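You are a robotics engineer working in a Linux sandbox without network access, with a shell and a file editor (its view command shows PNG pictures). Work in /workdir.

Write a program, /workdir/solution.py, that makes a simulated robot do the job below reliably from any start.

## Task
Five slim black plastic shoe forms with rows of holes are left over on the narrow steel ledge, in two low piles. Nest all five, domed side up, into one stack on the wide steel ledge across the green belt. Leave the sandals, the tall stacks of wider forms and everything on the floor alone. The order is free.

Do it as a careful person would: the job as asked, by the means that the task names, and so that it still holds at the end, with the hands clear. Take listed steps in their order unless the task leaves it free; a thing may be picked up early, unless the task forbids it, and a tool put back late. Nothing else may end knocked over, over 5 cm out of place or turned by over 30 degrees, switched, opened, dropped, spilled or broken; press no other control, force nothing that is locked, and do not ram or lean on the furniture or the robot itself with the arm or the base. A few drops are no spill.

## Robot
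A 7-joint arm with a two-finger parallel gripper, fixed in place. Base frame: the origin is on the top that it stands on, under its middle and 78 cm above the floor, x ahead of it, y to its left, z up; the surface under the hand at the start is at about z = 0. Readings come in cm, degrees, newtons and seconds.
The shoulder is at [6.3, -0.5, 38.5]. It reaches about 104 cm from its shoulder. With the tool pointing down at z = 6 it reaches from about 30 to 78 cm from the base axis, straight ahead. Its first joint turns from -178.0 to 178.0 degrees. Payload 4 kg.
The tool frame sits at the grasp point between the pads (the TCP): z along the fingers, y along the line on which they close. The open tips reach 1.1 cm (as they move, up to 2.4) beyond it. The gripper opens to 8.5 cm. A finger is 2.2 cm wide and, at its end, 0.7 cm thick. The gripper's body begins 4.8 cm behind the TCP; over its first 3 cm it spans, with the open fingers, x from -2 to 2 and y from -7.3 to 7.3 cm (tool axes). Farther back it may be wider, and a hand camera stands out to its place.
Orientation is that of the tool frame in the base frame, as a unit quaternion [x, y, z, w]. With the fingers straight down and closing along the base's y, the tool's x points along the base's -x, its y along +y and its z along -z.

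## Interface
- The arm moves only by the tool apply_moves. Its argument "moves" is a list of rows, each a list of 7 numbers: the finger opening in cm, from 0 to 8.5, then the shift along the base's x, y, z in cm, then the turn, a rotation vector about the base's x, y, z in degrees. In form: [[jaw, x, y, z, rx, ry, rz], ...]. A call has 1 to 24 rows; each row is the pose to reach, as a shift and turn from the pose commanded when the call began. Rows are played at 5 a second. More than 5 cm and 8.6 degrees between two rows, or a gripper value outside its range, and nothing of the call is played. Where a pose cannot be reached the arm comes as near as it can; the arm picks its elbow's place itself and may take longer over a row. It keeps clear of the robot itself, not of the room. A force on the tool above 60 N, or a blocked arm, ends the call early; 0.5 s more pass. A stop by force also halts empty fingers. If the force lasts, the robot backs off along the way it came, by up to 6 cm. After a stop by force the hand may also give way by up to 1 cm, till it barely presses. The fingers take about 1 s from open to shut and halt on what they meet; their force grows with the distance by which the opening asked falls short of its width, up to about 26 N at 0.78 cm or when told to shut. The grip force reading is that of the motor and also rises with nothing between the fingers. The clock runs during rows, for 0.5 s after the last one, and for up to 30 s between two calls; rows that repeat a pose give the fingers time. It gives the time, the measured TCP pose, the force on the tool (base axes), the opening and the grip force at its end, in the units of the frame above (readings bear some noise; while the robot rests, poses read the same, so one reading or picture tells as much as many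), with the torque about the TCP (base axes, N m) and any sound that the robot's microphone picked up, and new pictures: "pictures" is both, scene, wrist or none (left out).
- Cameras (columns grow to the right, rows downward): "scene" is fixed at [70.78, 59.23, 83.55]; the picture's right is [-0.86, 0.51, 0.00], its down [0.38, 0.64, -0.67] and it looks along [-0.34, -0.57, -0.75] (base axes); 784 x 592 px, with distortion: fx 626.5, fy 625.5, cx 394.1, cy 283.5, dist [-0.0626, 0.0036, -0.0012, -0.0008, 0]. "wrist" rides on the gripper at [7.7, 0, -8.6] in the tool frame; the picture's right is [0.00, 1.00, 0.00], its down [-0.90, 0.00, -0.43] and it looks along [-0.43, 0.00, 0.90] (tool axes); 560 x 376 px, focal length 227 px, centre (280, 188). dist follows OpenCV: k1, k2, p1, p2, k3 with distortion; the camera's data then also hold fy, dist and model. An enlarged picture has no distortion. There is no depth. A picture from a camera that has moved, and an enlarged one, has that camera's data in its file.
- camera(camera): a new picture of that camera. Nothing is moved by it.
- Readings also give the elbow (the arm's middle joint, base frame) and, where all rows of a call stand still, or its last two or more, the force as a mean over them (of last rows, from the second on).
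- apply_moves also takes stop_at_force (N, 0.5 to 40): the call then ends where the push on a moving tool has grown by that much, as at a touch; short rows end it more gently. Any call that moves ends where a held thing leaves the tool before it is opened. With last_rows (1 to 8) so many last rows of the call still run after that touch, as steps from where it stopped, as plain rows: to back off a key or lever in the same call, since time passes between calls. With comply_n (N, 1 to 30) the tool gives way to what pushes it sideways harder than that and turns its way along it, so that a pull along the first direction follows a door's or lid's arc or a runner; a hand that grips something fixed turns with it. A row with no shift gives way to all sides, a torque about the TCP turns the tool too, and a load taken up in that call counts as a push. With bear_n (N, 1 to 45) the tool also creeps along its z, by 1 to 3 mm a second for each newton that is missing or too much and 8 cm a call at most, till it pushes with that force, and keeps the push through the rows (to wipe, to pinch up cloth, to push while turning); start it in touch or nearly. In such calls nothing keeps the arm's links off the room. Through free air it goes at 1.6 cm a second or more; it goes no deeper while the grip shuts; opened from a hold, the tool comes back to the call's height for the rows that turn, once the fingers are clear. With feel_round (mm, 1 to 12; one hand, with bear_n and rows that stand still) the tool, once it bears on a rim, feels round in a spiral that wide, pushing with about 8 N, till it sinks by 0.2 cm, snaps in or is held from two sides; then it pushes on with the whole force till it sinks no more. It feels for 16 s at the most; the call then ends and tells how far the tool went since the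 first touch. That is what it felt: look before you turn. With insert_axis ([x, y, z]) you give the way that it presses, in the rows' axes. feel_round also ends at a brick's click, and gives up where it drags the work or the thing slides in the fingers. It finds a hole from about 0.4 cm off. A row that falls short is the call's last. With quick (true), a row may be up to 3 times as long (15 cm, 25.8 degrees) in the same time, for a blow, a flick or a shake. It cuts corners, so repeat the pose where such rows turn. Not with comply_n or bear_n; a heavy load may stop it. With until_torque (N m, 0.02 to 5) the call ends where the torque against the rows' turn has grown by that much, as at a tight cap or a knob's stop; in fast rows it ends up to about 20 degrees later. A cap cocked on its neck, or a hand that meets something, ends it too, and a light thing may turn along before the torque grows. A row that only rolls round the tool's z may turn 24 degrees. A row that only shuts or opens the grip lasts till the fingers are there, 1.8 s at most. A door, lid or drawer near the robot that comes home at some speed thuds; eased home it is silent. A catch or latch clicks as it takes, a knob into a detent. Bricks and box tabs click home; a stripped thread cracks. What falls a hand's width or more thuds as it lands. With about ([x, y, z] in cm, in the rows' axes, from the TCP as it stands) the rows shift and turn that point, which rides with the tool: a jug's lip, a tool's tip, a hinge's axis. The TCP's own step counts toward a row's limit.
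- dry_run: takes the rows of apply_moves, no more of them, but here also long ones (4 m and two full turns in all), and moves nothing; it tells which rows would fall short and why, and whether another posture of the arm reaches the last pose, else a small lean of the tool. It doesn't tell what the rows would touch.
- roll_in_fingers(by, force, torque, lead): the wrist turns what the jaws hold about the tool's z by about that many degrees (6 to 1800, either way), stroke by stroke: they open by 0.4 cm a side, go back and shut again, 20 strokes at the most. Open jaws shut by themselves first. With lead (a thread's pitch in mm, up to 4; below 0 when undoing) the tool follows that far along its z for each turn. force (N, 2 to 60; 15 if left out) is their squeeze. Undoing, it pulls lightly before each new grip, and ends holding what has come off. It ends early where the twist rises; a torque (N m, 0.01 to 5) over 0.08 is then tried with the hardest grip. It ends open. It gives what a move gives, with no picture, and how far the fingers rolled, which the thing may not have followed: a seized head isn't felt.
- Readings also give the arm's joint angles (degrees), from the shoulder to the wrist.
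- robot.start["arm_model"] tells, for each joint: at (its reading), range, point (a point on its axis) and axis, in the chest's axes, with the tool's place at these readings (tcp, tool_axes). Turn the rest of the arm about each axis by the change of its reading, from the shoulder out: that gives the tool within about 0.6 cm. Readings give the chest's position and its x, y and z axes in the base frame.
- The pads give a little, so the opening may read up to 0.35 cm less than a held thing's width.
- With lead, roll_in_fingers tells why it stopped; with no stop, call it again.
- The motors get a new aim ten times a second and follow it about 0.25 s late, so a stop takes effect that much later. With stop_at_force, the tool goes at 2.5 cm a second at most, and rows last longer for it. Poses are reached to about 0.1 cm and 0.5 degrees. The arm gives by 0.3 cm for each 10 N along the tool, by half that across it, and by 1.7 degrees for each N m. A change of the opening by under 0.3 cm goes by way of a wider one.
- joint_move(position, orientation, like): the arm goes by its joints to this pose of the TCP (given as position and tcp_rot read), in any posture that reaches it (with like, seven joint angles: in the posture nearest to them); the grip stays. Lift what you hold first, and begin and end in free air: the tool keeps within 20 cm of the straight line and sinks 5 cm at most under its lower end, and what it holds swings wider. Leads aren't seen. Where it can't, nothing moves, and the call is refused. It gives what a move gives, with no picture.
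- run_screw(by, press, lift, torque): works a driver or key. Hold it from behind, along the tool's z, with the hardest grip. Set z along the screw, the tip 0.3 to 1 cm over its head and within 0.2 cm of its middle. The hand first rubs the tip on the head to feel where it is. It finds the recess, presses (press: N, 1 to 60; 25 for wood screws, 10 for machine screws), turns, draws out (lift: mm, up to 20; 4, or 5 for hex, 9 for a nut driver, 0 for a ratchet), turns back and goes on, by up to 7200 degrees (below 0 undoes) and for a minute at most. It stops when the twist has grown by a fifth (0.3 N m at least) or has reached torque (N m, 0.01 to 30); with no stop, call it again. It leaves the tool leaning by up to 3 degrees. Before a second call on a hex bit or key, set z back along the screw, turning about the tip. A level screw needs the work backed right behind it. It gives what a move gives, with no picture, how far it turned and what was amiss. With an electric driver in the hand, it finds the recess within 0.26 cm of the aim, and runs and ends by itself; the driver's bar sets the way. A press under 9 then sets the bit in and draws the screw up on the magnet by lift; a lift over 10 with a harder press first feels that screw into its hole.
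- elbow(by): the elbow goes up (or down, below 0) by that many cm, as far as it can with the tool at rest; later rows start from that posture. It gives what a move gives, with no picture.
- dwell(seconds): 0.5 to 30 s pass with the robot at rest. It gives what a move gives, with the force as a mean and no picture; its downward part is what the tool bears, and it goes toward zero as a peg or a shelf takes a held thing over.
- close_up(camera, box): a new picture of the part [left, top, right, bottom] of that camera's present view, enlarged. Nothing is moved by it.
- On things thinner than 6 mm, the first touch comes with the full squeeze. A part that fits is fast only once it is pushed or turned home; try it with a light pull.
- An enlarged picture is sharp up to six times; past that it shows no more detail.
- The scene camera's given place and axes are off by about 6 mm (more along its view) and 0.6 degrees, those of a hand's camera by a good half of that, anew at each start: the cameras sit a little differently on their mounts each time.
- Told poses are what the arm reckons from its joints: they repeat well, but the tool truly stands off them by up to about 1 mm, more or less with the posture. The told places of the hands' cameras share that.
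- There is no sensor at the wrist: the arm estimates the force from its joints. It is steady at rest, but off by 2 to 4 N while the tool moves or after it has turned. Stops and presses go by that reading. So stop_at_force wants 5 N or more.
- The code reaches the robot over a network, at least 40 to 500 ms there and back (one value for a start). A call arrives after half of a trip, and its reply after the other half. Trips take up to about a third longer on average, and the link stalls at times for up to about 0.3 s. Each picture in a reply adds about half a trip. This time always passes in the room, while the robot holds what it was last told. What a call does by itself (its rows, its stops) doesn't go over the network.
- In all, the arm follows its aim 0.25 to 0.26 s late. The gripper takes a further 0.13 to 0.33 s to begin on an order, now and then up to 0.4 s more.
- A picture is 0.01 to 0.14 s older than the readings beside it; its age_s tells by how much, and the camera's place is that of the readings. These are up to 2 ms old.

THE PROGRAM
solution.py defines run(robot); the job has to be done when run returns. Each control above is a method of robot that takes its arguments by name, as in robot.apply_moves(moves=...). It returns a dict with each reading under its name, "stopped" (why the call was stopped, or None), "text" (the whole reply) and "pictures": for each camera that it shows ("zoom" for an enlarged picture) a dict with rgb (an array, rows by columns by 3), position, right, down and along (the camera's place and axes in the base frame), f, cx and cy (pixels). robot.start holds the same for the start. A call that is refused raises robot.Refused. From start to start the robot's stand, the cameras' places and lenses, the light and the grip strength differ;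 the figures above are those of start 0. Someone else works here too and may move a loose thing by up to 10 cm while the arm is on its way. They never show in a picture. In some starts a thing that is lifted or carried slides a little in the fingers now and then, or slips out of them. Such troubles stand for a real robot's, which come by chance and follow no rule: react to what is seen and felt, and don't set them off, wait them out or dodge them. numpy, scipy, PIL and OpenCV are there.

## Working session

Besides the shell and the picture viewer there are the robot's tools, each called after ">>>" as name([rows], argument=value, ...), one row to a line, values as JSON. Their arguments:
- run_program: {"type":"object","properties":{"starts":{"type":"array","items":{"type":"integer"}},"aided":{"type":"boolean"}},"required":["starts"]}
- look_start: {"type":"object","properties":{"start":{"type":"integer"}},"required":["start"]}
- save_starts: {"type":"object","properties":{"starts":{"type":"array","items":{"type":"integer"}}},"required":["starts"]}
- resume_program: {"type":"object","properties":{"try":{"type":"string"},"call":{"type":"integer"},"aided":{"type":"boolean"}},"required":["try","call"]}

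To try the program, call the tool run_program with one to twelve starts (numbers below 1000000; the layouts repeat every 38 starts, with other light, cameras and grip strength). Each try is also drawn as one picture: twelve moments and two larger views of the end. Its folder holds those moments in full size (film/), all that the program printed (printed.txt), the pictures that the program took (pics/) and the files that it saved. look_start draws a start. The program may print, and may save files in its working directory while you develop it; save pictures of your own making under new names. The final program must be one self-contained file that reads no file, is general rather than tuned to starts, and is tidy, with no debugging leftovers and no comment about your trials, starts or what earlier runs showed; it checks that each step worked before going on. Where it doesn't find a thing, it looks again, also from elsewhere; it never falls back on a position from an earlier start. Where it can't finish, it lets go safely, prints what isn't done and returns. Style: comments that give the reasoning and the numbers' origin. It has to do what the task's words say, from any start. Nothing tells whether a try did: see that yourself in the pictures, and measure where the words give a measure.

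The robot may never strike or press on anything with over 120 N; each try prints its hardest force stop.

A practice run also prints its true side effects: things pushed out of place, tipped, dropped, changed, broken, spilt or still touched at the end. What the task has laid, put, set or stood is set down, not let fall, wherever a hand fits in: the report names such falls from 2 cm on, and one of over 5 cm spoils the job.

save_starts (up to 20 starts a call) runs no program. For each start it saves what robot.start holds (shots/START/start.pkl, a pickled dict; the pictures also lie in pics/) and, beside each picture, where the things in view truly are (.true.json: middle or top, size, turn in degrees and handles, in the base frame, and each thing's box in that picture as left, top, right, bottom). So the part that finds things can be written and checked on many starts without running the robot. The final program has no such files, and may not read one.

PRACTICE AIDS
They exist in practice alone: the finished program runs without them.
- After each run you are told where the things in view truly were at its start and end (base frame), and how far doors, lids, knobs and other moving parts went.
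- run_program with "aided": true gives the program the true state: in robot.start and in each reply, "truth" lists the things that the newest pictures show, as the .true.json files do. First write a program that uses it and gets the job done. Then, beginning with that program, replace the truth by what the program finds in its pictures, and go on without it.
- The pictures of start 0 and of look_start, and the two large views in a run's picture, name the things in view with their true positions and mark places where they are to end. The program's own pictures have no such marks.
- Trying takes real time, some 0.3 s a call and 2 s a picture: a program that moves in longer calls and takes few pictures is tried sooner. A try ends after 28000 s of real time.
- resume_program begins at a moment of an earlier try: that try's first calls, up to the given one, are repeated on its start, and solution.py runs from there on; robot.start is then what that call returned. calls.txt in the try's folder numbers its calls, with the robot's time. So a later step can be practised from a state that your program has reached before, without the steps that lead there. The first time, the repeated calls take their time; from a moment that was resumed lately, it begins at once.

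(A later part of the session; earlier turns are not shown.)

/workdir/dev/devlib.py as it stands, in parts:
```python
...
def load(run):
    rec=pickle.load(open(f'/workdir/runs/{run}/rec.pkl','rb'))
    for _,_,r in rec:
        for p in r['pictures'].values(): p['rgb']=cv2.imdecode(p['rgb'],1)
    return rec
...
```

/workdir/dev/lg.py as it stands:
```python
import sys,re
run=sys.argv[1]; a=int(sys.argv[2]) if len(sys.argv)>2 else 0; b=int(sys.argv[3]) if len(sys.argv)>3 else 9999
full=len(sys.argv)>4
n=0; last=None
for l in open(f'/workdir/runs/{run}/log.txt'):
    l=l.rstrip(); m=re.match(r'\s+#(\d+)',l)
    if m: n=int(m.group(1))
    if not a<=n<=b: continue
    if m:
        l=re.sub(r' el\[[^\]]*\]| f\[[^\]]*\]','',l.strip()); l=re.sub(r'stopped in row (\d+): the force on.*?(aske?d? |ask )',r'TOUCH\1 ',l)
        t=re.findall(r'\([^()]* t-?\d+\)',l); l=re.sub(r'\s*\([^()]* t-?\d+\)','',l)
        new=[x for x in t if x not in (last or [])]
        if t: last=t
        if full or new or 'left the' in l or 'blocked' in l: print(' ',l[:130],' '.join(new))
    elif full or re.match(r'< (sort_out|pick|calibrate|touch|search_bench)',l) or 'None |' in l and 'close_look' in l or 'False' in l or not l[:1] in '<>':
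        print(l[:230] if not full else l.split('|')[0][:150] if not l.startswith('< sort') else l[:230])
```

```bash
cd /workdir; python3 dev/lh.py 022_start45 | cut -c1-250 | head -120; python3 dev/lh.py 022_start46 0 330| cut -c1-250
```

```text
9 SO  [(42.6,40.6 h-57 n3)] 
       true (42.6,40.6,3.6 y-147) (42.6,40.6,2.9 y-147) (42.6,40.5,2.3 y-147) (56.6,57.4,3.0 y-88) (56.6,57.4,2.3 y-88)
13 SO  [(42.6,40.6 h-57 n3) (56.6,57.4 h2 n2)] 
23 pick [(42.6,40.6 h-57 n3)]
29 DROPPED
36 SO  [(56.6,57.4 h2 n2) (42.8,40.7 h-57 n2) (38.1,36.5,3.4 h-55 t167 n1)] 
       true (37.8,36.8,1.3 y35 t167) (42.8,40.7,2.9 y-147) (42.8,40.7,2.3 y-147) (56.6,57.4,3.0 y-88) (56.6,57.4,2.3 y-88)
39 pick [(38.1,36.5,3.4 h-55 t167 n1)]
43 turn_over [(-1.8,-0.0,2.1 h-180 t13 n1)]
46 DROPPED
53 SO  [(56.6,57.4 h2 n2) (42.9,40.8 h-57 n2) (35.8,34.3,3.4 h-78 t167 n1)] 
       true (35.7,34.8,1.3 y12 t167) (42.9,40.8,2.9 y-147) (42.9,40.8,2.3 y-147) (56.6,57.4,3.0 y-88) (56.6,57.4,2.3 y-88)
56 pick [(35.8,34.3,3.4 h-78 t167 n1)]
59 turn_over [(-1.8,0.0,0.5 h-180 t13 n1)]
62 DROPPED
68 SO  [(56.6,57.4 h2 n2) (42.9,40.8 h-57 n2) (30.7,24.9,3.5 h160 t167 n1)] 
       true (31.3,24.7,1.3 y-110 t167) (42.9,40.8,2.9 y-147) (42.9,40.8,2.3 y-147) (56.6,57.4,3.0 y-88) (56.6,57.4,2.3 y-88)
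70 pick [(30.7,24.9,3.5 h160 t167 n1)]
73 turn_over [(-1.7,-0.0,0.5 h-180 t13 n1)]
89 SO  [(56.6,57.4 h2 n2) (42.9,40.8 h-57 n2) (30.8,24.6 h-61 n1)] 
       true (30.9,24.6,2.3 y-151) (42.9,40.8,2.9 y-147) (42.9,40.8,2.3 y-147) (56.6,57.4,3.0 y-88) (56.6,57.4,2.3 y-88)
98 pick [(30.9,24.6 h-61 n1)]
125 pick [(42.8,40.8 h-57 n2)]
131 DROPPED
138 SO  [(56.6,57.4 h2 n2) (64.9,-9.9 h170 n1) (36.6,32.5 h-89 n1) (42.9,40.8 h-57 n1)] 
       true (65.0,-10.0,2.3 y81) (36.6,32.5,2.3 y-179) (42.9,40.8,2.3 y-147) (56.6,57.4,3.0 y-88) (56.6,57.4,2.3 y-88)
148 bring_out [(36.6,32.5 h-90 n1)]
148 slide [(36.6,32.5 h-90 n1) [-3.5, -2.0, 0.0]]
159 SO  [(56.6,57.4 h2 n2) (64.9,-9.9 h170 n1) (32.3,31.4 h-64 n1) (42.9,40.8 h-57 n1)] 
       true (65.0,-10.0,2.3 y81) (32.4,31.4,2.3 y-154) (42.9,40.8,2.3 y-147) (56.6,57.4,3.0 y-88) (56.6,57.4,2.3 y-88)
168 pick [(32.3,31.4 h-64 n1)]
175 < nest False 
182 SO  [(56.6,57.4 h2 n2) (42.9,40.8 h-57 n1) (49.1,-7.2 h174 n1) (64.9,-9.9 h170 n1)] 
       true (65.0,-10.0,2.3 y81) (49.2,-7.3,2.2 y83 t3) (42.9,40.8,2.3 y-147) (56.6,57.4,3.0 y-88) (56.6,57.4,2.3 y-88)
191 pick [(49.2,-7.3 h174 n1)]
219 pick [(42.9,40.8 h-57 n1)]
242 SO  [(56.6,57.4 h2 n2) (65.5,-9.7 h170 n1) (64.8,-9.5,1.1 h170 t1 n1)] 
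       true (65.6,-9.8,2.3 y81) (65.2,-9.7,2.9 y81) (64.8,-9.7,3.4 y81 t1) (56.6,57.4,3.0 y-88) (56.6,57.4,2.3 y-88)
244 pick [(64.8,-9.5,1.1 h170 t1 n1)]
264 SO  [(56.6,57.4 h2 n2) (66.4,-9.8 h170 n3)] 
       true (66.5,-9.8,2.3 y80) (66.1,-9.7,2.9 y80) (65.9,-9.7,3.4 y80) (56.6,57.4,3.0 y-88) (56.6,57.4,2.3 y-88)
274 pick [(56.6,57.5 h2 n2)]
  ! #279 apply22 t742.7 p[35.59, 32.64, 3.76] w5.05 J7 -8 stopped in row 13: the held thing left the tool; the com
285 SO  [(66.4,-9.8 h170 n3) (56.6,57.5 h2 n1) (39.8,39.0 h-121 n1)] 
       true (66.5,-9.8,2.3 y80) (66.1,-9.7,2.9 y80) (65.9,-9.7,3.4 y80) (39.9,39.0,2.3 y149) (56.7,57.5,2.3 y-88)
294 pick [(39.8,39.0 h-121 n1)]
311 SO  [(56.6,57.5 h2 n1) (66.5,-9.7 h170 n1) (65.3,-9.5,1.6 h170 t1 n1)] 
       true (66.6,-9.8,2.3 y80) (66.2,-9.7,2.9 y80) (65.8,-9.6,3.4 y80 t1) (65.3,-9.5,3.9 y80 t1) (56.7,57.5,2.3 y-88)
313 pick [(65.3,-9.5,1.6 h170 t1 n1)]
317 < nest False 
324 SO  [(56.6,57.5 h2 n1) (51.2,-7.0 h175 n1) (66.5,-9.6 h170 n1) (65.7,-9.5,1.1 h170 t2 n1)] 
       true (66.6,-9.7,2.3 y80) (66.2,-9.6,2.8 y80) (65.8,-9.5,3.4 y80 t1) (51.3,-7.0,2.3 y84 t3) (56.7,57.5,2.3 y-88)
326 pick [(65.7,-9.5,1.1 h170 t2 n1)]
341 account_for_all []
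380 pick [(51.3,-7.0 h177 n1)]
409 pick [(62.0,-23.0 h157 n1)]
415 < nest False 
422 SO  [(56.7,57.7 h2 n1) (53.7,-7.6 h176 n1) (67.1,-9.5 h172 n3)] 
       true (67.4,-9.5,2.3 y82) (66.9,-9.5,2.9 y82) (53.8,-7.7,2.3 y86) (66.9,-9.4,3.5 y82) (56.7,57.6,2.3 y-88)
431 bring_out [(53.7,-7.6 h176 n1)]
431 slide [(53.7,-7.6 h176 n1) [-2.8, 2.8, 0.0]]
441 SO  [(56.7,57.7 h2 n1) (67.1,-9.5 h172 n3) (50.5,-4.6 h160 n1)] 
       true (67.4,-9.5,2.3 y82) (66.9,-9.5,2.9 y82) (50.6,-4.6,2.2 y70 t2) (66.9,-9.4,3.5 y82) (56.7,57.6,2.3 y-88)
450 pick [(50.5,-4.7 h161 n1)]
466 SO  [(56.7,57.7 h2 n1) (69.0,-9.6 h169 n1) (67.5,-9.4,1.8 h170 t7 n1)] 
       true (69.2,-9.7,2.3 y80) (68.7,-9.6,2.9 y80) (67.4,-9.6,4.1 y80 t7) (68.7,-9.6,3.5 y80) (56.7,57.6,2.3 y-88)
468 pick [(67.5,-9.4,1.8 h170 t7 n1)]
473 < lined_up False 
474 < nest False 
481 SO  [(56.7,57.7 h2 n1) (53.7,-6.7 h169 n1) (68.9,-9.6 h170 n3)] 
       true (69.2,-9.6,2.3 y80) (68.7,-9.6,2.8 y80) (53.8,-6.8,2.3 y79) (68.7,-9.6,3.4 y80) (56.7,57.6,2.3 y-88)
490 pick [(53.8,-6.8 h169 n1)]
519 pick [(56.7,57.8 h2 n1)]
  ! #526 apply22 t1395.8 p[35.95, 15.8, 4.39] w5.05 J7 -4 stopped in row 19: the held thing left the tool; the com
532 SO  [(69.4,-9.6 h170 n4) (37.1,16.5 h-136 n1)] 
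       true (69.7,-9.7,2.3 y80) (69.3,-9.6,2.9 y80) (69.2,-9.6,4.1 y80) (69.2,-9.6,3.4 y80) (37.2,16.4,2.0 y134)
541 pick [(37.2,16.5 h-136 n1)]
563 SO  [(70.0,-9.7 h170 n5)] 
       true (70.1,-9.7,2.3 y80) (69.7,-9.6,2.9 y80) (69.6,-9.6,4.0 y80) (69.6,-9.6,3.4 y80) (69.7,-9.6,4.7 y80)
8 SO  [(63.7,-15.0 h-178 n2)] 
       true (77.6,1.8,3.6 y33) (77.6,1.9,2.9 y33) (77.6,1.9,2.3 y33) (63.6,-14.9,3.0 y92) (63.6,-14.9,2.3 y92)
12 SO  [(63.7,-15.0 h-178 n2) (77.7,1.9 h123 n3)] 
29 pick [(77.9,1.9 h123 n3)]
  ! #33 apply22 t138.7 p[84.28, 7.33, 8.66] w5.02 J7 -31 stopped in row 8: the held thing left the tool; the comma
39 SO  [(63.7,-15.0 h-178 n2) (78.0,2.0 h123 n2) (77.5,2.6,1.1 h123 t2 n1)] 
       true (77.4,2.7,3.5 y33 t1) (77.8,2.0,2.9 y33) (77.8,2.0,2.3 y33) (63.6,-14.9,3.0 y92) (63.6,-14.9,2.3 y92)
41 pick [(77.5,2.6,1.1 h123 t2 n1)]
47 DROPPED
53 SO  [(63.7,-15.0 h-178 n2) (78.0,2.0 h123 n2) (97.3,13.7 h57 n1)] 
       true (97.2,13.6,2.3 y-33) (77.8,2.0,2.9 y33) (77.8,2.0,2.3 y33) (63.6,-14.9,3.0 y92) (63.6,-14.9,2.3 y92)
66 SO  [(63.7,-15.0 h-178 n2) (78.0,2.0 h123 n2) (97.6,13.6 h57 n1)] 
       true (97.4,13.6,2.3 y-34) (77.8,2.0,2.9 y33) (77.8,2.0,2.3 y33) (63.6,-14.9,3.0 y92) (63.6,-14.9,2.3 y92)
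76 pick [(78.1,2.2 h123 n2)]
82 DROPPED
88 SO  [(63.7,-15.0 h-178 n2) (97.6,13.6 h57 n1) (78.1,2.1 h124 n1) (84.0,7.7,3.3 h117 t168 n1)] 
       true (97.4,13.6,2.3 y-34) (84.1,7.2,1.3 y-153 t167) (77.9,2.0,2.3 y34) (63.6,-14.9,3.0 y92) (63.6,-14.9,2.3 y92)
90 bring_out [(84.0,7.7,3.3 h117 t168 n1)]
106 SO  [(63.7,-15.0 h-178 n2) (78.1,2.1 h124 n1) (84.0,7.7,3.3 h117 t168 n1) (97.9,13.5 h57 n1)] 
       true (97.7,13.5,2.3 y-33) (84.1,7.2,1.3 y-153 t167) (77.9,2.0,2.3 y34) (63.6,-14.9,3.0 y92) (63.6,-14.9,2.3 y92)
119 SO  [(63.7,-15.0 h-178 n2) (78.1,2.1 h124 n1) (84.0,7.7,3.3 h117 t168 n1) (98.0,13.4 h57 n1)] 
       true (97.9,13.4,2.3 y-33) (84.1,7.2,1.3 y-153 t167) (77.9,2.0,2.3 y34) (63.6,-14.9,3.0 y92) (63.6,-14.9,2.3 y92)
132 SO  [(63.7,-15.0 h-178 n2) (78.1,2.1 h124 n1) (84.0,7.7,3.3 h117 t168 n1) (98.4,13.3 h57 n1)] 
       true (98.3,13.3,2.3 y-34) (84.1,7.2,1.3 y-153 t167) (77.9,2.0,2.3 y34) (63.6,-14.9,3.0 y92) (63.6,-14.9,2.3 y92)
145 SO  [(63.7,-15.0 h-178 n2) (78.1,2.1 h124 n1) (84.0,7.7,3.3 h117 t168 n1) (98.6,13.3 h56 n1)] 
       true (98.4,13.2,2.3 y-34) (84.1,7.2,1.3 y-153 t167) (77.9,2.0,2.3 y34) (63.6,-14.9,3.0 y92) (63.6,-14.9,2.3 y92)
158 SO  [(63.7,-15.0 h-178 n2) (78.1,2.1 h124 n1) (84.0,7.7,3.3 h117 t168 n1) (98.8,13.2 h56 n1)] 
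       true (98.6,13.1,2.3 y-34) (84.1,7.2,1.3 y-153 t167) (77.9,2.0,2.3 y34) (63.6,-14.9,3.0 y92) (63.6,-14.9,2.3 y92)
171 SO  [(63.7,-15.0 h-178 n2) (78.1,2.1 h124 n1) (84.0,7.7,3.3 h117 t168 n1) (99.0,13.1 h56 n1)] 
       true (98.8,13.1,2.3 y-34) (84.1,7.2,1.3 y-153 t167) (77.9,2.0,2.3 y34) (63.6,-14.9,3.0 y92) (63.6,-14.9,2.3 y92)
181 bring_out [(99.4,12.8 h54 n1)]
181 slide [(99.4,12.8 h54 n1) [-14.1, 14.1, 0.0]]
196 SO  [(63.7,-15.0 h-178 n2) (78.1,2.1 h124 n1) (84.0,7.7,3.3 h117 t168 n1) (99.8,12.5 h55 n1)] 
       true (99.7,12.5,2.3 y-36) (84.1,7.2,1.3 y-153 t167) (77.9,2.0,2.3 y34) (63.6,-14.9,3.0 y92) (63.6,-14.9,2.3 y92)
209 SO  [(63.7,-15.0 h-178 n2) (78.1,2.1 h124 n1) (84.0,7.7,3.3 h117 t168 n1) (100.1,12.5 h54 n1)] 
       true (99.9,12.4,2.3 y-36) (84.1,7.2,1.3 y-153 t167) (77.9,2.0,2.3 y34) (63.6,-14.9,3.0 y92) (63.6,-14.9,2.3 y92)
222 SO  [(63.7,-15.0 h-178 n2) (78.1,2.1 h124 n1) (84.0,7.7,3.3 h117 t168 n1) (100.4,12.3 h54 n1)] 
       true (100.2,12.3,2.3 y-36) (84.1,7.2,1.3 y-153 t167) (77.9,2.0,2.3 y34) (63.6,-14.9,3.0 y92) (63.6,-14.9,2.3 y92)
235 SO  [(63.7,-15.0 h-178 n2) (78.1,2.1 h124 n1) (84.0,7.7,3.3 h117 t168 n1)] 
       true (56.4,-9.2,-75.7 y57) (84.1,7.2,1.3 y-153 t167) (77.9,2.0,2.3 y34) (63.6,-14.9,3.0 y92) (63.6,-14.9,2.3 y92)
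245 bring_out [(78.1,2.1 h125 n1)]
257 pick [(63.7,-14.8 h-178 n2)]
263 DROPPED
269 SO  [(84.0,7.7,3.3 h117 t168 n1) (78.1,2.1 h125 n1) (63.7,-14.9 h-175 n1) (62.3,-15.0,0.5 h-175 t5 n1)] 
       true (56.4,-9.2,-75.7 y57) (84.1,7.2,1.3 y-153 t167) (78.0,2.0,2.3 y35) (62.0,-15.0,2.9 y94 t5) (63.6,-14.9,2.3 y94)
271 pick [(62.3,-15.0,0.5 h-175 t5 n1)]
277 DROPPED
283 SO  [(84.0,7.7,3.3 h117 t168 n1) (78.1,2.1 h125 n1) (63.7,-15.0 h-176 n1) (63.8,-1.9,3.4 h163 t169 n1)] 
       true (56.4,-9.2,-75.7 y57) (84.1,7.2,1.3 y-153 t167) (78.0,2.0,2.3 y35) (64.2,-1.9,1.3 y-107 t168) (63.6,-15.0,2.3 y94)
285 pick [(63.8,-1.9,3.4 h163 t169 n1)]
288 turn_over [(-1.7,-0.0,0.3 h-180 t11 n1)]
305 SO  [(84.0,7.7,3.3 h117 t168 n1) (78.1,2.1 h125 n1) (63.7,-15.0 h-176 n1) (35.4,25.3 h-40 n1)] 
       true (56.4,-9.2,-75.7 y57) (84.1,7.2,1.3 y-153 t167) (78.0,2.0,2.3 y35) (35.3,25.3,2.3 y-131) (63.6,-15.0,2.3 y94)
317 SO  [(84.0,7.7,3.3 h117 t168 n1) (78.1,2.1 h125 n1) (63.7,-15.0 h-176 n1) (27.6,20.5 h-28 n1)] 
       true (56.4,-9.2,-75.7 y57) (84.1,7.2,1.3 y-153 t167) (78.0,2.0,2.3 y35) (27.5,20.5,2.3 y-118) (63.6,-15.0,2.3 y94)
327 pick [(27.6,20.4 h-28 n1)]
```

```bash
cd /workdir; python3 dev/lg.py 022_start45 186 246 f | cut -c1-260
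```

```text
  #186 apply3 t511.6 p[49.04, -7.2, 10.8] w2.51 J7 21 
  #187 apply1 t512.4 p[49.24, -7.33, 8.9] w2.51 J7 23 
  #188 apply21 t515.7 p[49.27, -7.33, 5.73] w2.51 J7 24 stopped in row 13: the force on the tool changed by as much as was ask 
< touch P(49.2,-7.3,0.0 h174 t0 n0.81 s0.00) 
  #189 apply2 t516.9 p[49.22, -7.28, 10.77] w2.51 J7 22 
  #190 apply3 t518.9 p[49.2, -7.28, 10.73] w8.53 J7 22 
> close_look [P(49.2,-7.3,0.0 h174 t0 n1.00 s0.00) arr]
  #191 apply2 t519.9 p[49.12, -7.36, 10.82] w8.53 J7 22 PIC (65.0,-10.0,2.3 y81 t0) (49.2,-7.3,2.2 y83 t3) (42.9,40.8,2.3 y-147 t0) (56.6,57.4,3.0 y-88 t0) (56.6,57.4,2.3 y-88 t0)
< close_look P(49.2,-7.3,0.0 h174 t0 n1.00 s0.95) 
< count_by_touch P(49.2,-7.3,0.0 h174 t0 n1.00 s0.95) 
> pick [P(49.2,-7.3,0.0 h174 t0 n1.00 s0.95)]
  #192 apply1 t520.9 p[50.95, -7.47, 10.9] w8.53 J7 20 
  #193 apply19 t525.3 p[50.97, -7.48, 1.49] w8.53 J7 22 
  #194 apply10 t527.2 p[50.96, -7.5, 1.01] w8.53 J7 22 stopped in row 7: the force on the tool changed by as much as was aske 
  #195 apply1 t528.0 p[50.96, -7.54, 1.33] w8.53 J7 22 
  #196 apply3 t529.8 p[51.0, -7.68, 1.53] w7.24 J7 22 
< pick P(-1.9,-0.0,1.5 h180 t179 n1.00 s0.00) 
< fetch P(-1.9,-0.0,1.5 h180 t179 n1.00 s0.00) 
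> deliver [P(-1.9,-0.0,1.5 h180 t179 n1.00 s0.00) P(49.6,-7.4,0.0 h170 t0 n1.00 s0.00) P(64.9,-9.9,0.0 h170 t0 n1.00 s1.00)]
> carry [P(-1.9,-0.0,1.5 h180 t179 n1.00 s0.00) P(49.6,-7.4,0.0 h170 t0 n1.00 s0.00)]
  #197 apply2 t530.9 p[51.43, -7.47, 3.84] w7.24 J7 19 
< carry True 
> nest [P(-1.9,-0.0,1.5 h180 t179 n1.00 s0.00) P(64.9,-9.9,0.0 h170 t0 n1.00 s1.00)]
  #198 apply5 t532.5 p[56.81, -8.61, 4.15] w7.24 J7 16 PIC (55.1,-8.1,4.8 y79 t3)
> lined_up [P(-1.9,-0.0,1.5 h180 t179 n1.00 s0.00) P(64.9,-9.9,0.0 h170 t0 n1.00 s1.00)]
< lined_up True 
  #199 apply6 t534.5 p[67.01, -10.24, 4.12] w7.24 J7 11 
  #200 apply7 t536.5 p[67.09, -10.28, 2.32] w7.24 J7 11 
< nest True 
  #201 apply3 t538.1 p[67.07, -10.29, 2.14] w8.53 J7 11 
  #202 apply2 t539.8 p[67.15, -10.3, 7.16] w8.53 J7 11 
  #203 apply3 t541.8 p[67.06, -10.24, 7.13] w8.53 J7 11 
> count_by_touch [P(64.9,-9.9,0.0 h170 t0 n2.00 s0.00)]
> close_look [P(64.9,-9.9,0.0 h170 t0 n2.00 s0.00) arr]
  #204 apply3 t543.0 p[64.85, -9.93, 11.46] w8.53 J7 12 PIC (65.3,-9.9,2.3 y79 t0) (65.3,-9.9,2.9 y79 t0)
< close_look P(65.2,-9.8,0.0 h169 t0 n2.00 s1.00) 
> touch [P(65.2,-9.8,0.0 h169 t0 n2.00 s1.00)]
  #205 apply3 t545.3 p[64.87, -9.94, 11.45] w2.48 J7 12 
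  #206 apply1 t546.1 p[65.22, -9.72, 8.93] w2.48 J7 12 
  #207 apply21 t548.7 p[65.24, -9.82, 6.47] w2.51 J7 12 stopped in row 10: the force on the tool changed by as much as was ask 
< touch P(65.2,-9.8,0.0 h169 t0 n2.04 s0.00) 
  #208 apply2 t549.8 p[65.13, -9.8, 11.46] w2.48 J7 11 
  #209 apply3 t552.0 p[65.17, -9.8, 11.47] w8.53 J7 11 
> close_look [P(65.2,-9.8,0.0 h169 t0 n2.00 s0.00) arr]
  #210 apply2 t552.9 p[65.17, -9.8, 11.46] w8.53 J7 10 PIC (65.3,-9.8,2.3 y79 t0) (65.3,-9.8,2.9 y79 t0)
< close_look P(65.2,-9.8,0.0 h169 t0 n2.00 s1.00) 
< count_by_touch P(65.2,-9.8,0.0 h169 t0 n2.00 s1.00) 
< deliver None 
< move_one None 
> move_one [[P(56.6,57.4,0.0 h2 t0 n2.00 s1.00) P(42.9,40.8,0.0 h-57 t0 n1.00 s1.00)]]
> fetch [P(42.9,40.8,0.0 h-57 t0 n1.00 s1.00) P(50.0,-6.9,0.0 h169 t0 n1.00 s0.00)]
  #211 apply16 t556.9 p[38.98, 4.49, 35.92] w8.53 J7 -5 PIC 
  #212 apply14 t560.3 p[40.72, 38.46, 35.95] w8.53 J7 -1 PIC 
> count_by_touch [P(42.9,40.8,0.0 h-57 t0 n1.00 s1.00)]
> close_look [P(42.9,40.8,0.0 h-57 t0 n1.00 s1.00) arr]
  #213 apply18 t564.6 p[42.89, 40.7, 10.8] w8.53 J7 59 PIC 
< close_look P(42.9,40.8,0.0 h-57 t0 n1.00 s1.00) 
> touch [P(42.9,40.8,0.0 h-57 t0 n1.00 s1.00)]
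  #214 apply3 t566.9 p[42.9, 40.7, 10.82] w2.43 J7 59 
  #215 apply1 t567.7 p[42.88, 40.82, 8.87] w2.43 J7 60 
  #216 apply21 t571.0 p[42.9, 40.8, 5.88] w2.48 J7 59 stopped in row 14: the force on the tool changed by as much as was ask 
< touch P(42.9,40.8,0.0 h-57 t0 n1.09 s0.00) 
  #217 apply2 t572.0 p[42.92, 40.7, 10.88] w2.43 J7 60 
  #218 apply3 t574.2 p[42.89, 40.79, 10.86] w8.53 J7 60 
> close_look [P(42.9,40.8,0.0 h-57 t0 n1.00 s0.00) arr]
  #219 apply2 t575.2 p[42.88, 40.8, 10.86] w8.53 J7 59 PIC 
< close_look P(42.9,40.8,0.0 h-57 t0 n1.00 s0.96) 
< count_by_touch P(42.9,40.8,0.0 h-57 t0 n1.00 s0.96) 
> pick [P(42.9,40.8,0.0 h-57 t0 n1.00 s0.96)]
  #220 apply1 t576.2 p[41.88, 42.29, 10.89] w8.53 J7 58 
  #221 apply19 t580.6 p[41.85, 42.3, 1.37] w8.53 J7 56 
  #222 apply10 t582.5 p[41.88, 42.31, 1.08] w8.53 J7 56 stopped in row 6: the force on the tool changed by as much as was aske 
  #223 apply1 t583.3 p[41.85, 42.29, 1.38] w8.53 J7 56 
  #224 apply3 t585.1 p[41.85, 42.35, 1.54] w7.32 J7 56 
< pick P(-1.9,0.0,1.5 h180 t180 n1.00 s0.00) 
< fetch P(-1.9,0.0,1.5 h180 t180 n1.00 s0.00) 
> deliver [P(-1.9,0.0,1.5 h180 t180 n1.00 s0.00) P(50.0,-6.9,0.0 h169 t0 n1.00 s0.00) P(65.2,-9.8,0.0 h169 t0 n2.00 s1.00)]
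> carry [P(-1.9,0.0,1.5 h180 t180 n1.00 s0.00) P(50.0,-6.9,0.0 h169 t0 n1.00 s0.00)]
  #225 apply22 t590.1 p[39.55, 10.78, 3.88] w7.32 J7 6 
  #226 apply11 t592.9 p[51.76, -7.28, 4.03] w7.32 J7 6 
< carry True 
> nest [P(-1.9,0.0,1.5 h180 t180 n1.00 s0.00) P(65.2,-9.8,0.0 h169 t0 n2.00 s1.00)]
  #227 apply5 t594.5 p[57.24, -8.16, 4.77] w7.32 J7 5 PIC (55.4,-7.8,5.6 y80 t0)
> lined_up [P(-1.9,0.0,1.5 h180 t180 n1.00 s0.00) P(65.2,-9.8,0.0 h169 t0 n2.00 s1.00)]
< lined_up True 
  #228 apply6 t596.4 p[67.3, -10.2, 4.74] w6.48 J7 4 
  #229 apply7 t597.9 p[67.39, -10.18, 4.2] w6.48 J7 5 stopped in row 5: the force on the tool changed by as much as was aske 
< nest True 
  #230 apply3 t599.7 p[67.39, -10.26, 4.23] w8.48 J7 5 
  #231 apply2 t600.9 p[67.38, -10.18, 9.15] w8.48 J7 4 
  #232 apply3 t602.1 p[67.39, -10.18, 9.14] w8.48 J7 4 
> count_by_touch [P(65.2,-9.8,0.0 h169 t0 n3.00 s0.00)]
> close_look [P(65.2,-9.8,0.0 h169 t0 n3.00 s0.00) arr]
  #233 apply2 t603.1 p[65.2, -9.8, 12.12] w8.48 J7 4 PIC (65.6,-9.8,2.3 y80 t0) (65.2,-9.8,2.9 y80 t0) (64.8,-9.7,3.4 y80 t1)
< close_look P(65.4,-9.8,0.0 h170 t0 n3.78 s0.93) 
> touch [P(65.4,-9.8,0.0 h170 t0 n3.78 s0.93)]
  #234 apply3 t605.5 p[65.22, -9.83, 12.08] w2.51 J7 4 
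  #235 apply1 t606.3 p[65.42, -9.74, 9.02] w2.51 J7 6 
  #236 apply22 t608.7 p[65.47, -9.78, 7.01] w2.51 J7 6 stopped in row 9: the force on the tool changed by as much as was aske 
< touch P(65.4,-9.8,0.0 h170 t0 n2.92 s0.00) 
  #237 apply2 t609.7 p[65.39, -9.75, 12.01] w2.51 J7 5 
  #238 apply3 t611.7 p[65.34, -9.74, 11.99] w8.53 J7 5 
> close_look [P(65.4,-9.8,0.0 h170 t0 n3.00 s0.00) arr]
  #239 apply2 t612.7 p[65.44, -9.8, 12.11] w8.53 J7 5 PIC (65.6,-9.8,2.3 y81 t0) (65.2,-9.7,2.9 y81 t0) (64.8,-9.7,3.4 y81 t1)
< close_look P(65.5,-9.8,0.0 h172 t0 n3.00 s0.84) 
< count_by_touch P(65.5,-9.8,0.0 h172 t0 n3.00 s0.84) 
> sort_out [[65.4, -9.8, 12.1]]
  #240 apply18 t617.1 p[63.6, -20.57, 21.97] w8.53 J7 -59 PIC 
  #241 apply17 t621.2 p[65.86, -9.85, 23.14] w8.53 J7 5 PIC 
  #242 apply17 t625.3 p[67.3, 0.98, 22.02] w8.53 J7 66 PIC 
< sort_out None | [P(56.6,57.4,0.0 h2 t0 n2.00 s1.00) P(65.5,-9.7,0.0 h170 t0 n1.00 s1.00) P(64.8,-9.5,1.1 h170 t1 n1.00 s0.99)]
< deliver None 
< move_one None 
> move_one [[P(56.6,57.4,0.0 h2 t0 n2.00 s1.00) P(64.8,-9.5,1.1 h170 t1 n1.00 s0.99)]]
> fetch [P(64.8,-9.5,1.1 h170 t1 n1.00 s0.99) P(50.2,-7.0,0.0 h170 t0 n1.00 s0.00)]
  #243 apply17 t645.6 p[47.03, -6.51, 35.93] w8.53 J7 2 PIC 
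  #244 apply7 t647.7 p[61.55, -9.08, 35.91] w8.53 J7 5 PIC 
> pick [P(64.8,-9.5,1.1 h170 t1 n1.00 s0.99)]
  #245 apply7 t649.9 p[66.63, -9.68, 11.9] w8.53 J7 4 
  #246 apply19 t654.4 p[66.49, -9.8, 2.44] w8.53 J7 5 
```

```bash
cd /workdir; cat > dev/jl.py <<'E'
import sys,pickle,numpy as np
r=pickle.load(open(f'/workdir/runs/{sys.argv[1]}/rec.pkl','rb'))
a=int(sys.argv[2]) if len(sys.argv)>2 else 0; b=int(sys.argv[3]) if len(sys.argv)>3 else 9999
from scipy.spatial.transform import Rotation as R
for i,(n,k,q) in enumerate(r,1):
    if a<=i<=b and 'position' in q:
        p=np.array(q['position']); z=R.from_quat(q['tcp_rot']).as_matrix()[:,2]; w=p-30.95*z
        az=np.degrees(np.arctan2(w[1],w[0]-6)); el=np.array(q['elbow'])
        print(i,n[:5],len(k.get('moves',[])),p.round(0),'wr r%.0f z%.0f az%.0f'%(np.hypot(w[0]-6,w[1]),w[2],az),np.round(q['joint angles']).astype(int),'el',el.round(0),'side %.0f'%((el[:2]-[6,0])@[-np.sin(np.radians(az)),np.cos(np.radians(az))]),(q['stopped'] or '')[:40])
E
python3 dev/jl.py 022_start48 | cut -c1-170
```

```text
1 apply 22 [ 38. -38.  48.] wr r42 z78 az-50 [-12  19  56  79 -20  75  17] el [20. -4. 78.] side 8 
2 apply 12 [ 66. -28.  48.] wr r53 z76 az-25 [ -5  34  43  57 -29  72  16] el [30. -3. 73.] side 8 
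3 apply 12 [56. -0. 48.] wr r42 z78 az0 [ 29  16  41  79 -14  74  12] el [17.  5. 79.] side 5 
4 apply 12 [66. 28. 48.] wr r53 z76 az25 [ 40  32  30  57 -20  70  11] el [24. 14. 74.] side 5 
5 apply 12 [38. 38. 48.] wr r42 z78 az50 [68 15 25 78 -8 73  6] el [11. 10. 79.] side 3 
6 apply 17 [51. 32. 22.] wr r57 z52 az28 [ 46  49  35  76 -40  73 -46] el [28. 22. 66.] side 9 
7 apply 17 [43. 40. 23.] wr r46 z53 az47 [ 60  33  20 100 -20  35  18] el [18. 20. 74.] side 5 
8 apply 17 [35. 47. 22.] wr r57 z52 az66 [70 45  7 76 10 64 68] el [17. 28. 68.] side 1 
9 apply 22 [57. 48. 24.] wr r67 z54 az39 [ 47  60  26  43 -34  77 -34] el [31. 26. 59.] side 5 
10 apply 7 [63. 47. 22.] wr r71 z52 az33 [ 38  69  26  26 -42  84 -66] el [38. 24. 53.] side 3 
11 apply 16 [57. 56. 23.] wr r68 z53 az48 [ 55  62  24  40 -23  66   9] el [28. 30. 58.] side 4 
12 apply 16 [47. 61. 22.] wr r71 z52 az63 [67 69 19 25 -2 82 76] el [22. 36. 53.] side 2 
13 apply 22 [39.  5. 36.] wr r20 z64 az9 [ 64 -17  43 132  27  38 -30] el [  2. -11.  79.] side -10 
14 apply 2 [39.  5. 36.] wr r20 z64 az8 [ 64 -17  43 132  27  38 -30] el [  2. -11.  79.] side -10 
15 apply 14 [40. 38. 36.] wr r38 z64 az48 [ 83  18  46 106 -25  39  23] el [ 8. 13. 78.] side 7 
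16 apply 17 [43. 40. 12.] wr r55 z43 az48 [ 59  51  20  85 -21  47  91] el [24. 28. 65.] side 6 
17 apply 3 [43. 40. 12.] wr r55 z43 az48 [ 59  51  20  85 -21  47  91] el [24. 28. 65.] side 6 
18 apply 1 [43. 40.  9.] wr r55 z40 az48 [ 58  54  18  86 -21  43  92] el [25. 29. 63.] side 5 
19 apply 21 [43. 41.  7.] wr r55 z38 az48 [ 57  56  17  86 -22  41  92] el [25. 29. 62.] side 5 stopped in row 9: the force on the tool 
20 apply 2 [43. 40. 12.] wr r54 z43 az48 [ 58  51  18  86 -19  46  90] el [24. 27. 65.] side 5 
21 apply 3 [43. 40. 12.] wr r55 z43 az48 [ 58  51  18  85 -19  46  90] el [24. 27. 65.] side 5 
22 apply 2 [43. 40. 12.] wr r55 z43 az48 [ 58  51  18  85 -19  47  90] el [24. 28. 65.] side 5 
23 apply 1 [42. 42. 12.] wr r55 z43 az50 [ 60  52  18  85 -19  47  88] el [23. 28. 64.] side 5 
24 apply 19 [42. 42.  3.] wr r55 z34 az49 [ 58  61  15  84 -22  37  90] el [26. 31. 59.] side 5 
25 apply 3 [42. 42.  3.] wr r55 z34 az49 [ 58  61  15  84 -22  37  90] el [26. 31. 59.] side 5 
26 apply 6 [38. 36.  8.] wr r48 z39 az48 [ 61  51  20 101 -29  34  74] el [22. 28. 65.] side 7 
27 apply 2 [38. 36. 10.] wr r43 z40 az53 [ 68  46  22 111 -29  18  73] el [18. 28. 67.] side 7 
28 apply 3 [38. 36. 10.] wr r43 z40 az53 [ 68  46  22 111 -29  18  73] el [18. 28. 67.] side 7 
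29 apply 3 [38. 36. 10.] wr r43 z40 az53 [ 68  46  22 111 -29  18  73] el [18. 28. 67.] side 7 
30 apply 2 [37. 36. 14.] wr r42 z45 az54 [ 73  40  29 112 -28  24  72] el [14. 26. 70.] side 9 
31 apply 3 [37. 36. 14.] wr r42 z45 az54 [ 73  40  29 112 -28  24  72] el [14. 26. 70.] side 9 
32 apply 22 [44. 29. 24.] wr r50 z54 az29 [ 62  46  58  92 -50  76 -20] el [21. 27. 67.] side 16 
33 apply 4 [45. 28. 22.] wr r51 z52 az27 [ 60  50  59  92 -53  78 -29] el [23. 28. 65.] side 17 
34 apply 17 [37. 36. 23.] wr r39 z53 az49 [ 82  31  46 113 -43  35  41] el [10. 22. 74.] side 11 
35 apply 17 [29. 43. 22.] wr r51 z52 az71 [90 41 32 91 -8 57 80] el [ 7. 28. 70.] side 9 
36 apply 22 [39.  5. 36.] wr r20 z64 az8 [ 58 -15  40 132  23  36 -24] el [ 1. -9. 79.] side -8 
37 apply 10 [36. 28. 36.] wr r27 z64 az43 [ 77   0  35 122   0  32   1] el [ 7.  0. 81.] side -0 
38 apply 17 [38. 30. 11.] wr r44 z42 az42 [ 53  43  16 109 -22  31  88] el [24. 23. 69.] side 5 
39 apply 3 [38. 30. 11.] wr r44 z42 az42 [ 53  43  16 109 -22  31  88] el [24. 23. 69.] side 5 
40 apply 1 [38. 30.  9.] wr r44 z40 az43 [ 52  46  14 109 -22  28  88] el [25. 24. 68.] side 5 
41 apply 21 [38. 30.  6.] wr r44 z37 az43 [ 51  50  12 108 -23  24  89] el [27. 25. 66.] side 4 stopped in row 13: the force on the tool
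42 apply 2 [38. 30. 11.] wr r44 z42 az43 [ 52  43  15 109 -20  31  86] el [24. 23. 69.] side 4 
43 apply 3 [38. 30. 11.] wr r44 z42 az43 [ 52  43  15 108 -20  31  86] el [24. 23. 69.] side 4 
44 apply 2 [38. 30. 11.] wr r44 z42 az43 [ 52  43  15 108 -20  31  86] el [24. 23. 69.] side 4 
45 apply 3 [38. 30. 11.] wr r44 z42 az42 [ 52  43  14 109 -20  30  86] el [24. 22. 69.] side 4 
46 apply 1 [38. 30.  9.] wr r44 z40 az43 [ 52  46  13 109 -20  28  86] el [25. 23. 68.] side 4 
47 apply 22 [38. 30.  4.] wr r44 z35 az42 [ 50  52  11 108 -24  22  90] el [28. 25. 64.] side 4 stopped in row 19: the force on the tool
48 apply 1 [38. 30.  4.] wr r44 z35 az43 [ 50  52  11 109 -24  22  89] el [28. 25. 64.] side 4 
49 apply 18 [35. 18.  4.] wr r34 z35 az31 [ 33  49   2 126 -19   5  98] el [33. 17. 66.] side 0 
50 apply 2 [35. 18.  9.] wr r34 z40 az32 [ 37  40   7 127 -20  14  99] el [28. 16. 70.] side 2 
51 apply 3 [35. 18.  9.] wr r34 z40 az32 [ 37  40   7 127 -20  14  99] el [28. 16. 70.] side 2 
52 apply 22 [41. 16. 24.] wr r41 z54 az16 [ 48  30  45 110 -36  60   4] el [21. 16. 75.] side 11 
53 apply 8 [43. 15. 22.] wr r43 z52 az12 [ 47  39  52 107 -45  66 -25] el [25. 19. 71.] side 14 
54 apply 17 [37. 24. 23.] wr r31 z53 az38 [ 66  19  36 128 -32  24  33] el [12. 13. 78.] side 6 
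55 apply 17 [30. 32. 22.] wr r43 z52 az64 [ 79  31  22 106   3  49  66] el [11. 22. 74.] side 5 
56 apply 21 [39.  4. 36.] wr r20 z64 az8 [ 71 -18  48 131  32  40 -34] el [  3. -12.  79.] side -12 
57 apply 8 [31. 18. 36.] wr r17 z64 az35 [ 84 -19  35 134  27  39 -30] el [  5. -13.  78.] side -10 
58 apply 20 [34. 20. 11.] wr r34 z42 az35 [175 -52 126 128  72  41  24] el [39. -1. 65.] side -20 
59 apply 3 [34. 20. 11.] wr r34 z42 az35 [175 -52 127 128  72  41  23] el [39. -1. 65.] side -20 
60 apply 1 [34. 19.  9.] wr r34 z40 az35 [175 -56 127 128  79  42  18] el [40. -1. 63.] side -21 
61 apply 21 [34. 20.  6.] wr r34 z37 az35 [175 -62 127 128  87  45  12] el [43. -1. 58.] side -22 stopped in row 13: the force on the tool
62 apply 2 [34. 19. 11.] wr r34 z42 az35 [172 -56 119 128  76  48  19] el [40. -4. 62.] side -23 
63 apply 3 [34. 19. 11.] wr r34 z42 az35 [172 -56 119 128  76  48  19] el [41. -4. 62.] side -23 
64 apply 2 [34. 19. 11.] wr r34 z42 az35 [172 -56 119 128  76  48  19] el [41. -4. 62.] side -23 
65 apply 1 [33. 21. 11.] wr r34 z42 az38 [175 -56 120 128  75  48  16] el [41. -1. 62.] side -22 
66 apply 19 [33. 21.  1.] wr r34 z32 az38 [175 -76 122 127  98  57   3] el [47. -2. 49.] side -26 
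67 apply 10 [33. 21.  1.] wr r34 z32 az38 [176 -76 122 127  98  57   3] el [47. -2. 49.] side -26 stopped in row 5: the force on the tool 
68 apply 1 [33. 21.  1.] wr r34 z32 az38 [176 -76 122 127  98  57   3] el [47. -2. 49.] side -26 
69 apply 3 [33. 21.  2.] wr r34 z32 az38 [176 -76 122 127  98  57   3] el [47. -2. 49.] side -26 
70 apply 7 [35. 15.  4.] wr r33 z35 az28 [165 -72 120 130  94  56 -20] el [45. -9. 52.] side -26 
71 apply 2 [35. 15.  4.] wr r27 z35 az24 [158 -78 117 140 116  61 -40] el [ 45. -14.  48.] side -28 
72 apply 3 [35. 15.  4.] wr r27 z35 az24 [158 -78 117 140 116  61 -40] el [ 45. -14.  48.] side -28 
73 apply 3 [35. 15.  4.] wr r27 z35 az24 [158 -78 117 140 116  61 -40] el [ 45. -14.  48.] side -28 
74 apply 2 [34. 15.  9.] wr r26 z39 az23 [156 -69 111 143 105  58 -37] el [ 42. -15.  54.] side -28 
75 apply 3 [34. 15.  9.] wr r26 z39 az23 [156 -69 111 143 105  58 -37] el [ 42. -15.  54.] side -28 
76 apply 22 [39.  7. 24.] wr r35 z54 az1 [130 -39 108 121  32  50 -75] el [ 24. -19.  72.] side -19 
77 apply 6 [39.  5. 22.] wr r37 z52 az-3 [133 -39 118 118  27  49 -91] el [ 25. -18.  71.] side -17 
78 apply 17 [35. 15. 23.] wr r24 z53 az28 [146 -28 103 139  64  34 -65] el [ 23. -10.  76.] side -16 
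79 apply 17 [31. 22. 24.] wr r33 z54 az51 [175 -50  92 124  61  77 -21] el [38. -1. 66.] side -26 
80 apply 3 [31. 22. 24.] wr r33 z54 az51 [175 -50  92 124  61  77 -21] el [38. -1. 66.] side -26 
81 apply 2 [31. 22. 29.] wr r33 z59 az53 [173 -45  86 119  54  82 -17] el [35. -2. 69.] side -25 
82 apply 3 [31. 22. 29.] wr r33 z59 az53 [173 -45  86 119  54  82 -17] el [36. -2. 68.] side -25 
```

```bash
cd /workdir; python3 - <<'E'
import pickle,glob,numpy as np
from scipy.spatial.transform import Rotation as R
for f in sorted(glob.glob('runs/019_*/rec.pkl')+glob.glob('runs/022_*/rec.pkl')):
    r=pickle.load(open(f,'rb')); J=np.array([q['joint angles'] for n,k,q in r if 'position' in q])
    print(f[5:17],len(J),J.min(0).round(0),J.max(0).round(0),sum(n=='elbow' for n,k,q in r))
s=pickle.load(open('runs/022_start48/start.pkl','rb')); 
for j in s['arm_model']['joints'] if isinstance(s['arm_model'],dict) and 'joints' in s['arm_model'] else [s['arm_model']]: print(j)
E
```

```text
019_start30/ 252 [-31.   9.  -8.  23. -46. -17. -69.] [ 60.  86.  42. 124.  13.  92.  76.] 0
019_start31/ 417 [-13. -21. -11.  21. -70.   1. -71.] [ 90.  86.  68. 136.  27.  86. 131.] 0
019_start32/ 268 [-23.   1.  -4.  23. -51.  -0. -68.] [ 87.  88.  57. 121.  18.  90.  79.] 0
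019_start33/ 182 [-42. -12. -47.  21. -29.   4. -70.] [ 63.  88.  30. 132.  51.  83. 125.] 0
019_start34/ 166 [-31.  14.  -6.  24. -41.  17. -69.] [ 62.  86.  41. 118.  12.  88.  74.] 0
019_start35/ 189 [-67. -12. -52.  22. -15.   4. -79.] [ 60.  89.  -2. 131.  58.  88. 123.] 0
019_start36/ 157 [-30.  15.  -8.  24. -36.  19. -69.] [ 60.  85.  32. 107.  14.  87.  74.] 0
019_start37/ 156 [-40.  14. -22.  23. -27.  14. -72.] [ 56.  85.  22. 110.  25.  88.  71.] 0
019_start38/ 156 [-23.  14.   2.  24. -44.  24. -69.] [ 67.  82.  53. 106.   6.  94.  77.] 0
019_start39/ 200 [-41.  -9. -46.  22. -17.   5. -74.] [ 61.  88.  12. 130.  50.  84. 125.] 0
022_start43/ 206 [-45.   4. -28.  24. -35.  21. -73.] [ 53.  83.  26. 118.  27.  87.  70.] 0
022_start44/ 99 [-31.  -1. -11.   2. -42.  32. -70.] [ 42.  86.  36. 124.  15.  98.  87.] 0
022_start45/ 566 [ -39.  -15.  -51.   24.  -65.    4. -159.] [110.  86.  58. 133.  46.  90. 127.] 1
022_start46/ 779 [ -23.  -21.  -49.    2.  -93.   -9. -162.] [110.  91.  88. 137.  56.  90.  95.] 4
022_start47/ 157 [ -64.   -2.  -49.    2.  -39.   32. -137.] [ 51.  88.  32. 124.  42.  93.  74.] 0
022_start48/ 82 [-12. -78.   2.  25. -53.   5. -91.] [176.  69. 127. 143. 116.  84.  99.] 0
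{'at': [37.19, 48.36, 82.29, 87.53, -47.97, 85.89, -134.14], 'range': [[-175.0, 175.0], [-126.0, 126.0], [-175.0, 175.0], [2.0, 145.0], [-175.0, 175.0], [-117.0, 117.0], [-175.0, 175.0]], 'point': [[6.0, 0.0, -12.83], [6.32, -0.43, 0.0], [19.23, 8.57, 13.98], [32.04, 18.4, 27.49], [46.81, 3.81, 25.53], [54.19, -3.76, 24.77], [54.21, -3.74, 8.02]], 'axis': [[0.0, 0.0, 1.0], [-0.6045, 0.7966, 0.0], [-0.5953, -0.4518, -0.6644], [0.4434, 0.5049, -0.7406], [-0.6951, 0.7154, 0.0715], [0.7172, 0.6968, 0.0004], [-0.0005, -0.0001, 1.0]], 'slides': [False, False, False, False, False, False, False], 'tcp': [54.21, -3.74, -6.18], 'tool_axes': [[-1.0, -0.0006, -0.0005], [-0.0006, 1.0, 0.0001], [0.0005, 0.0001, -1.0]]}
```

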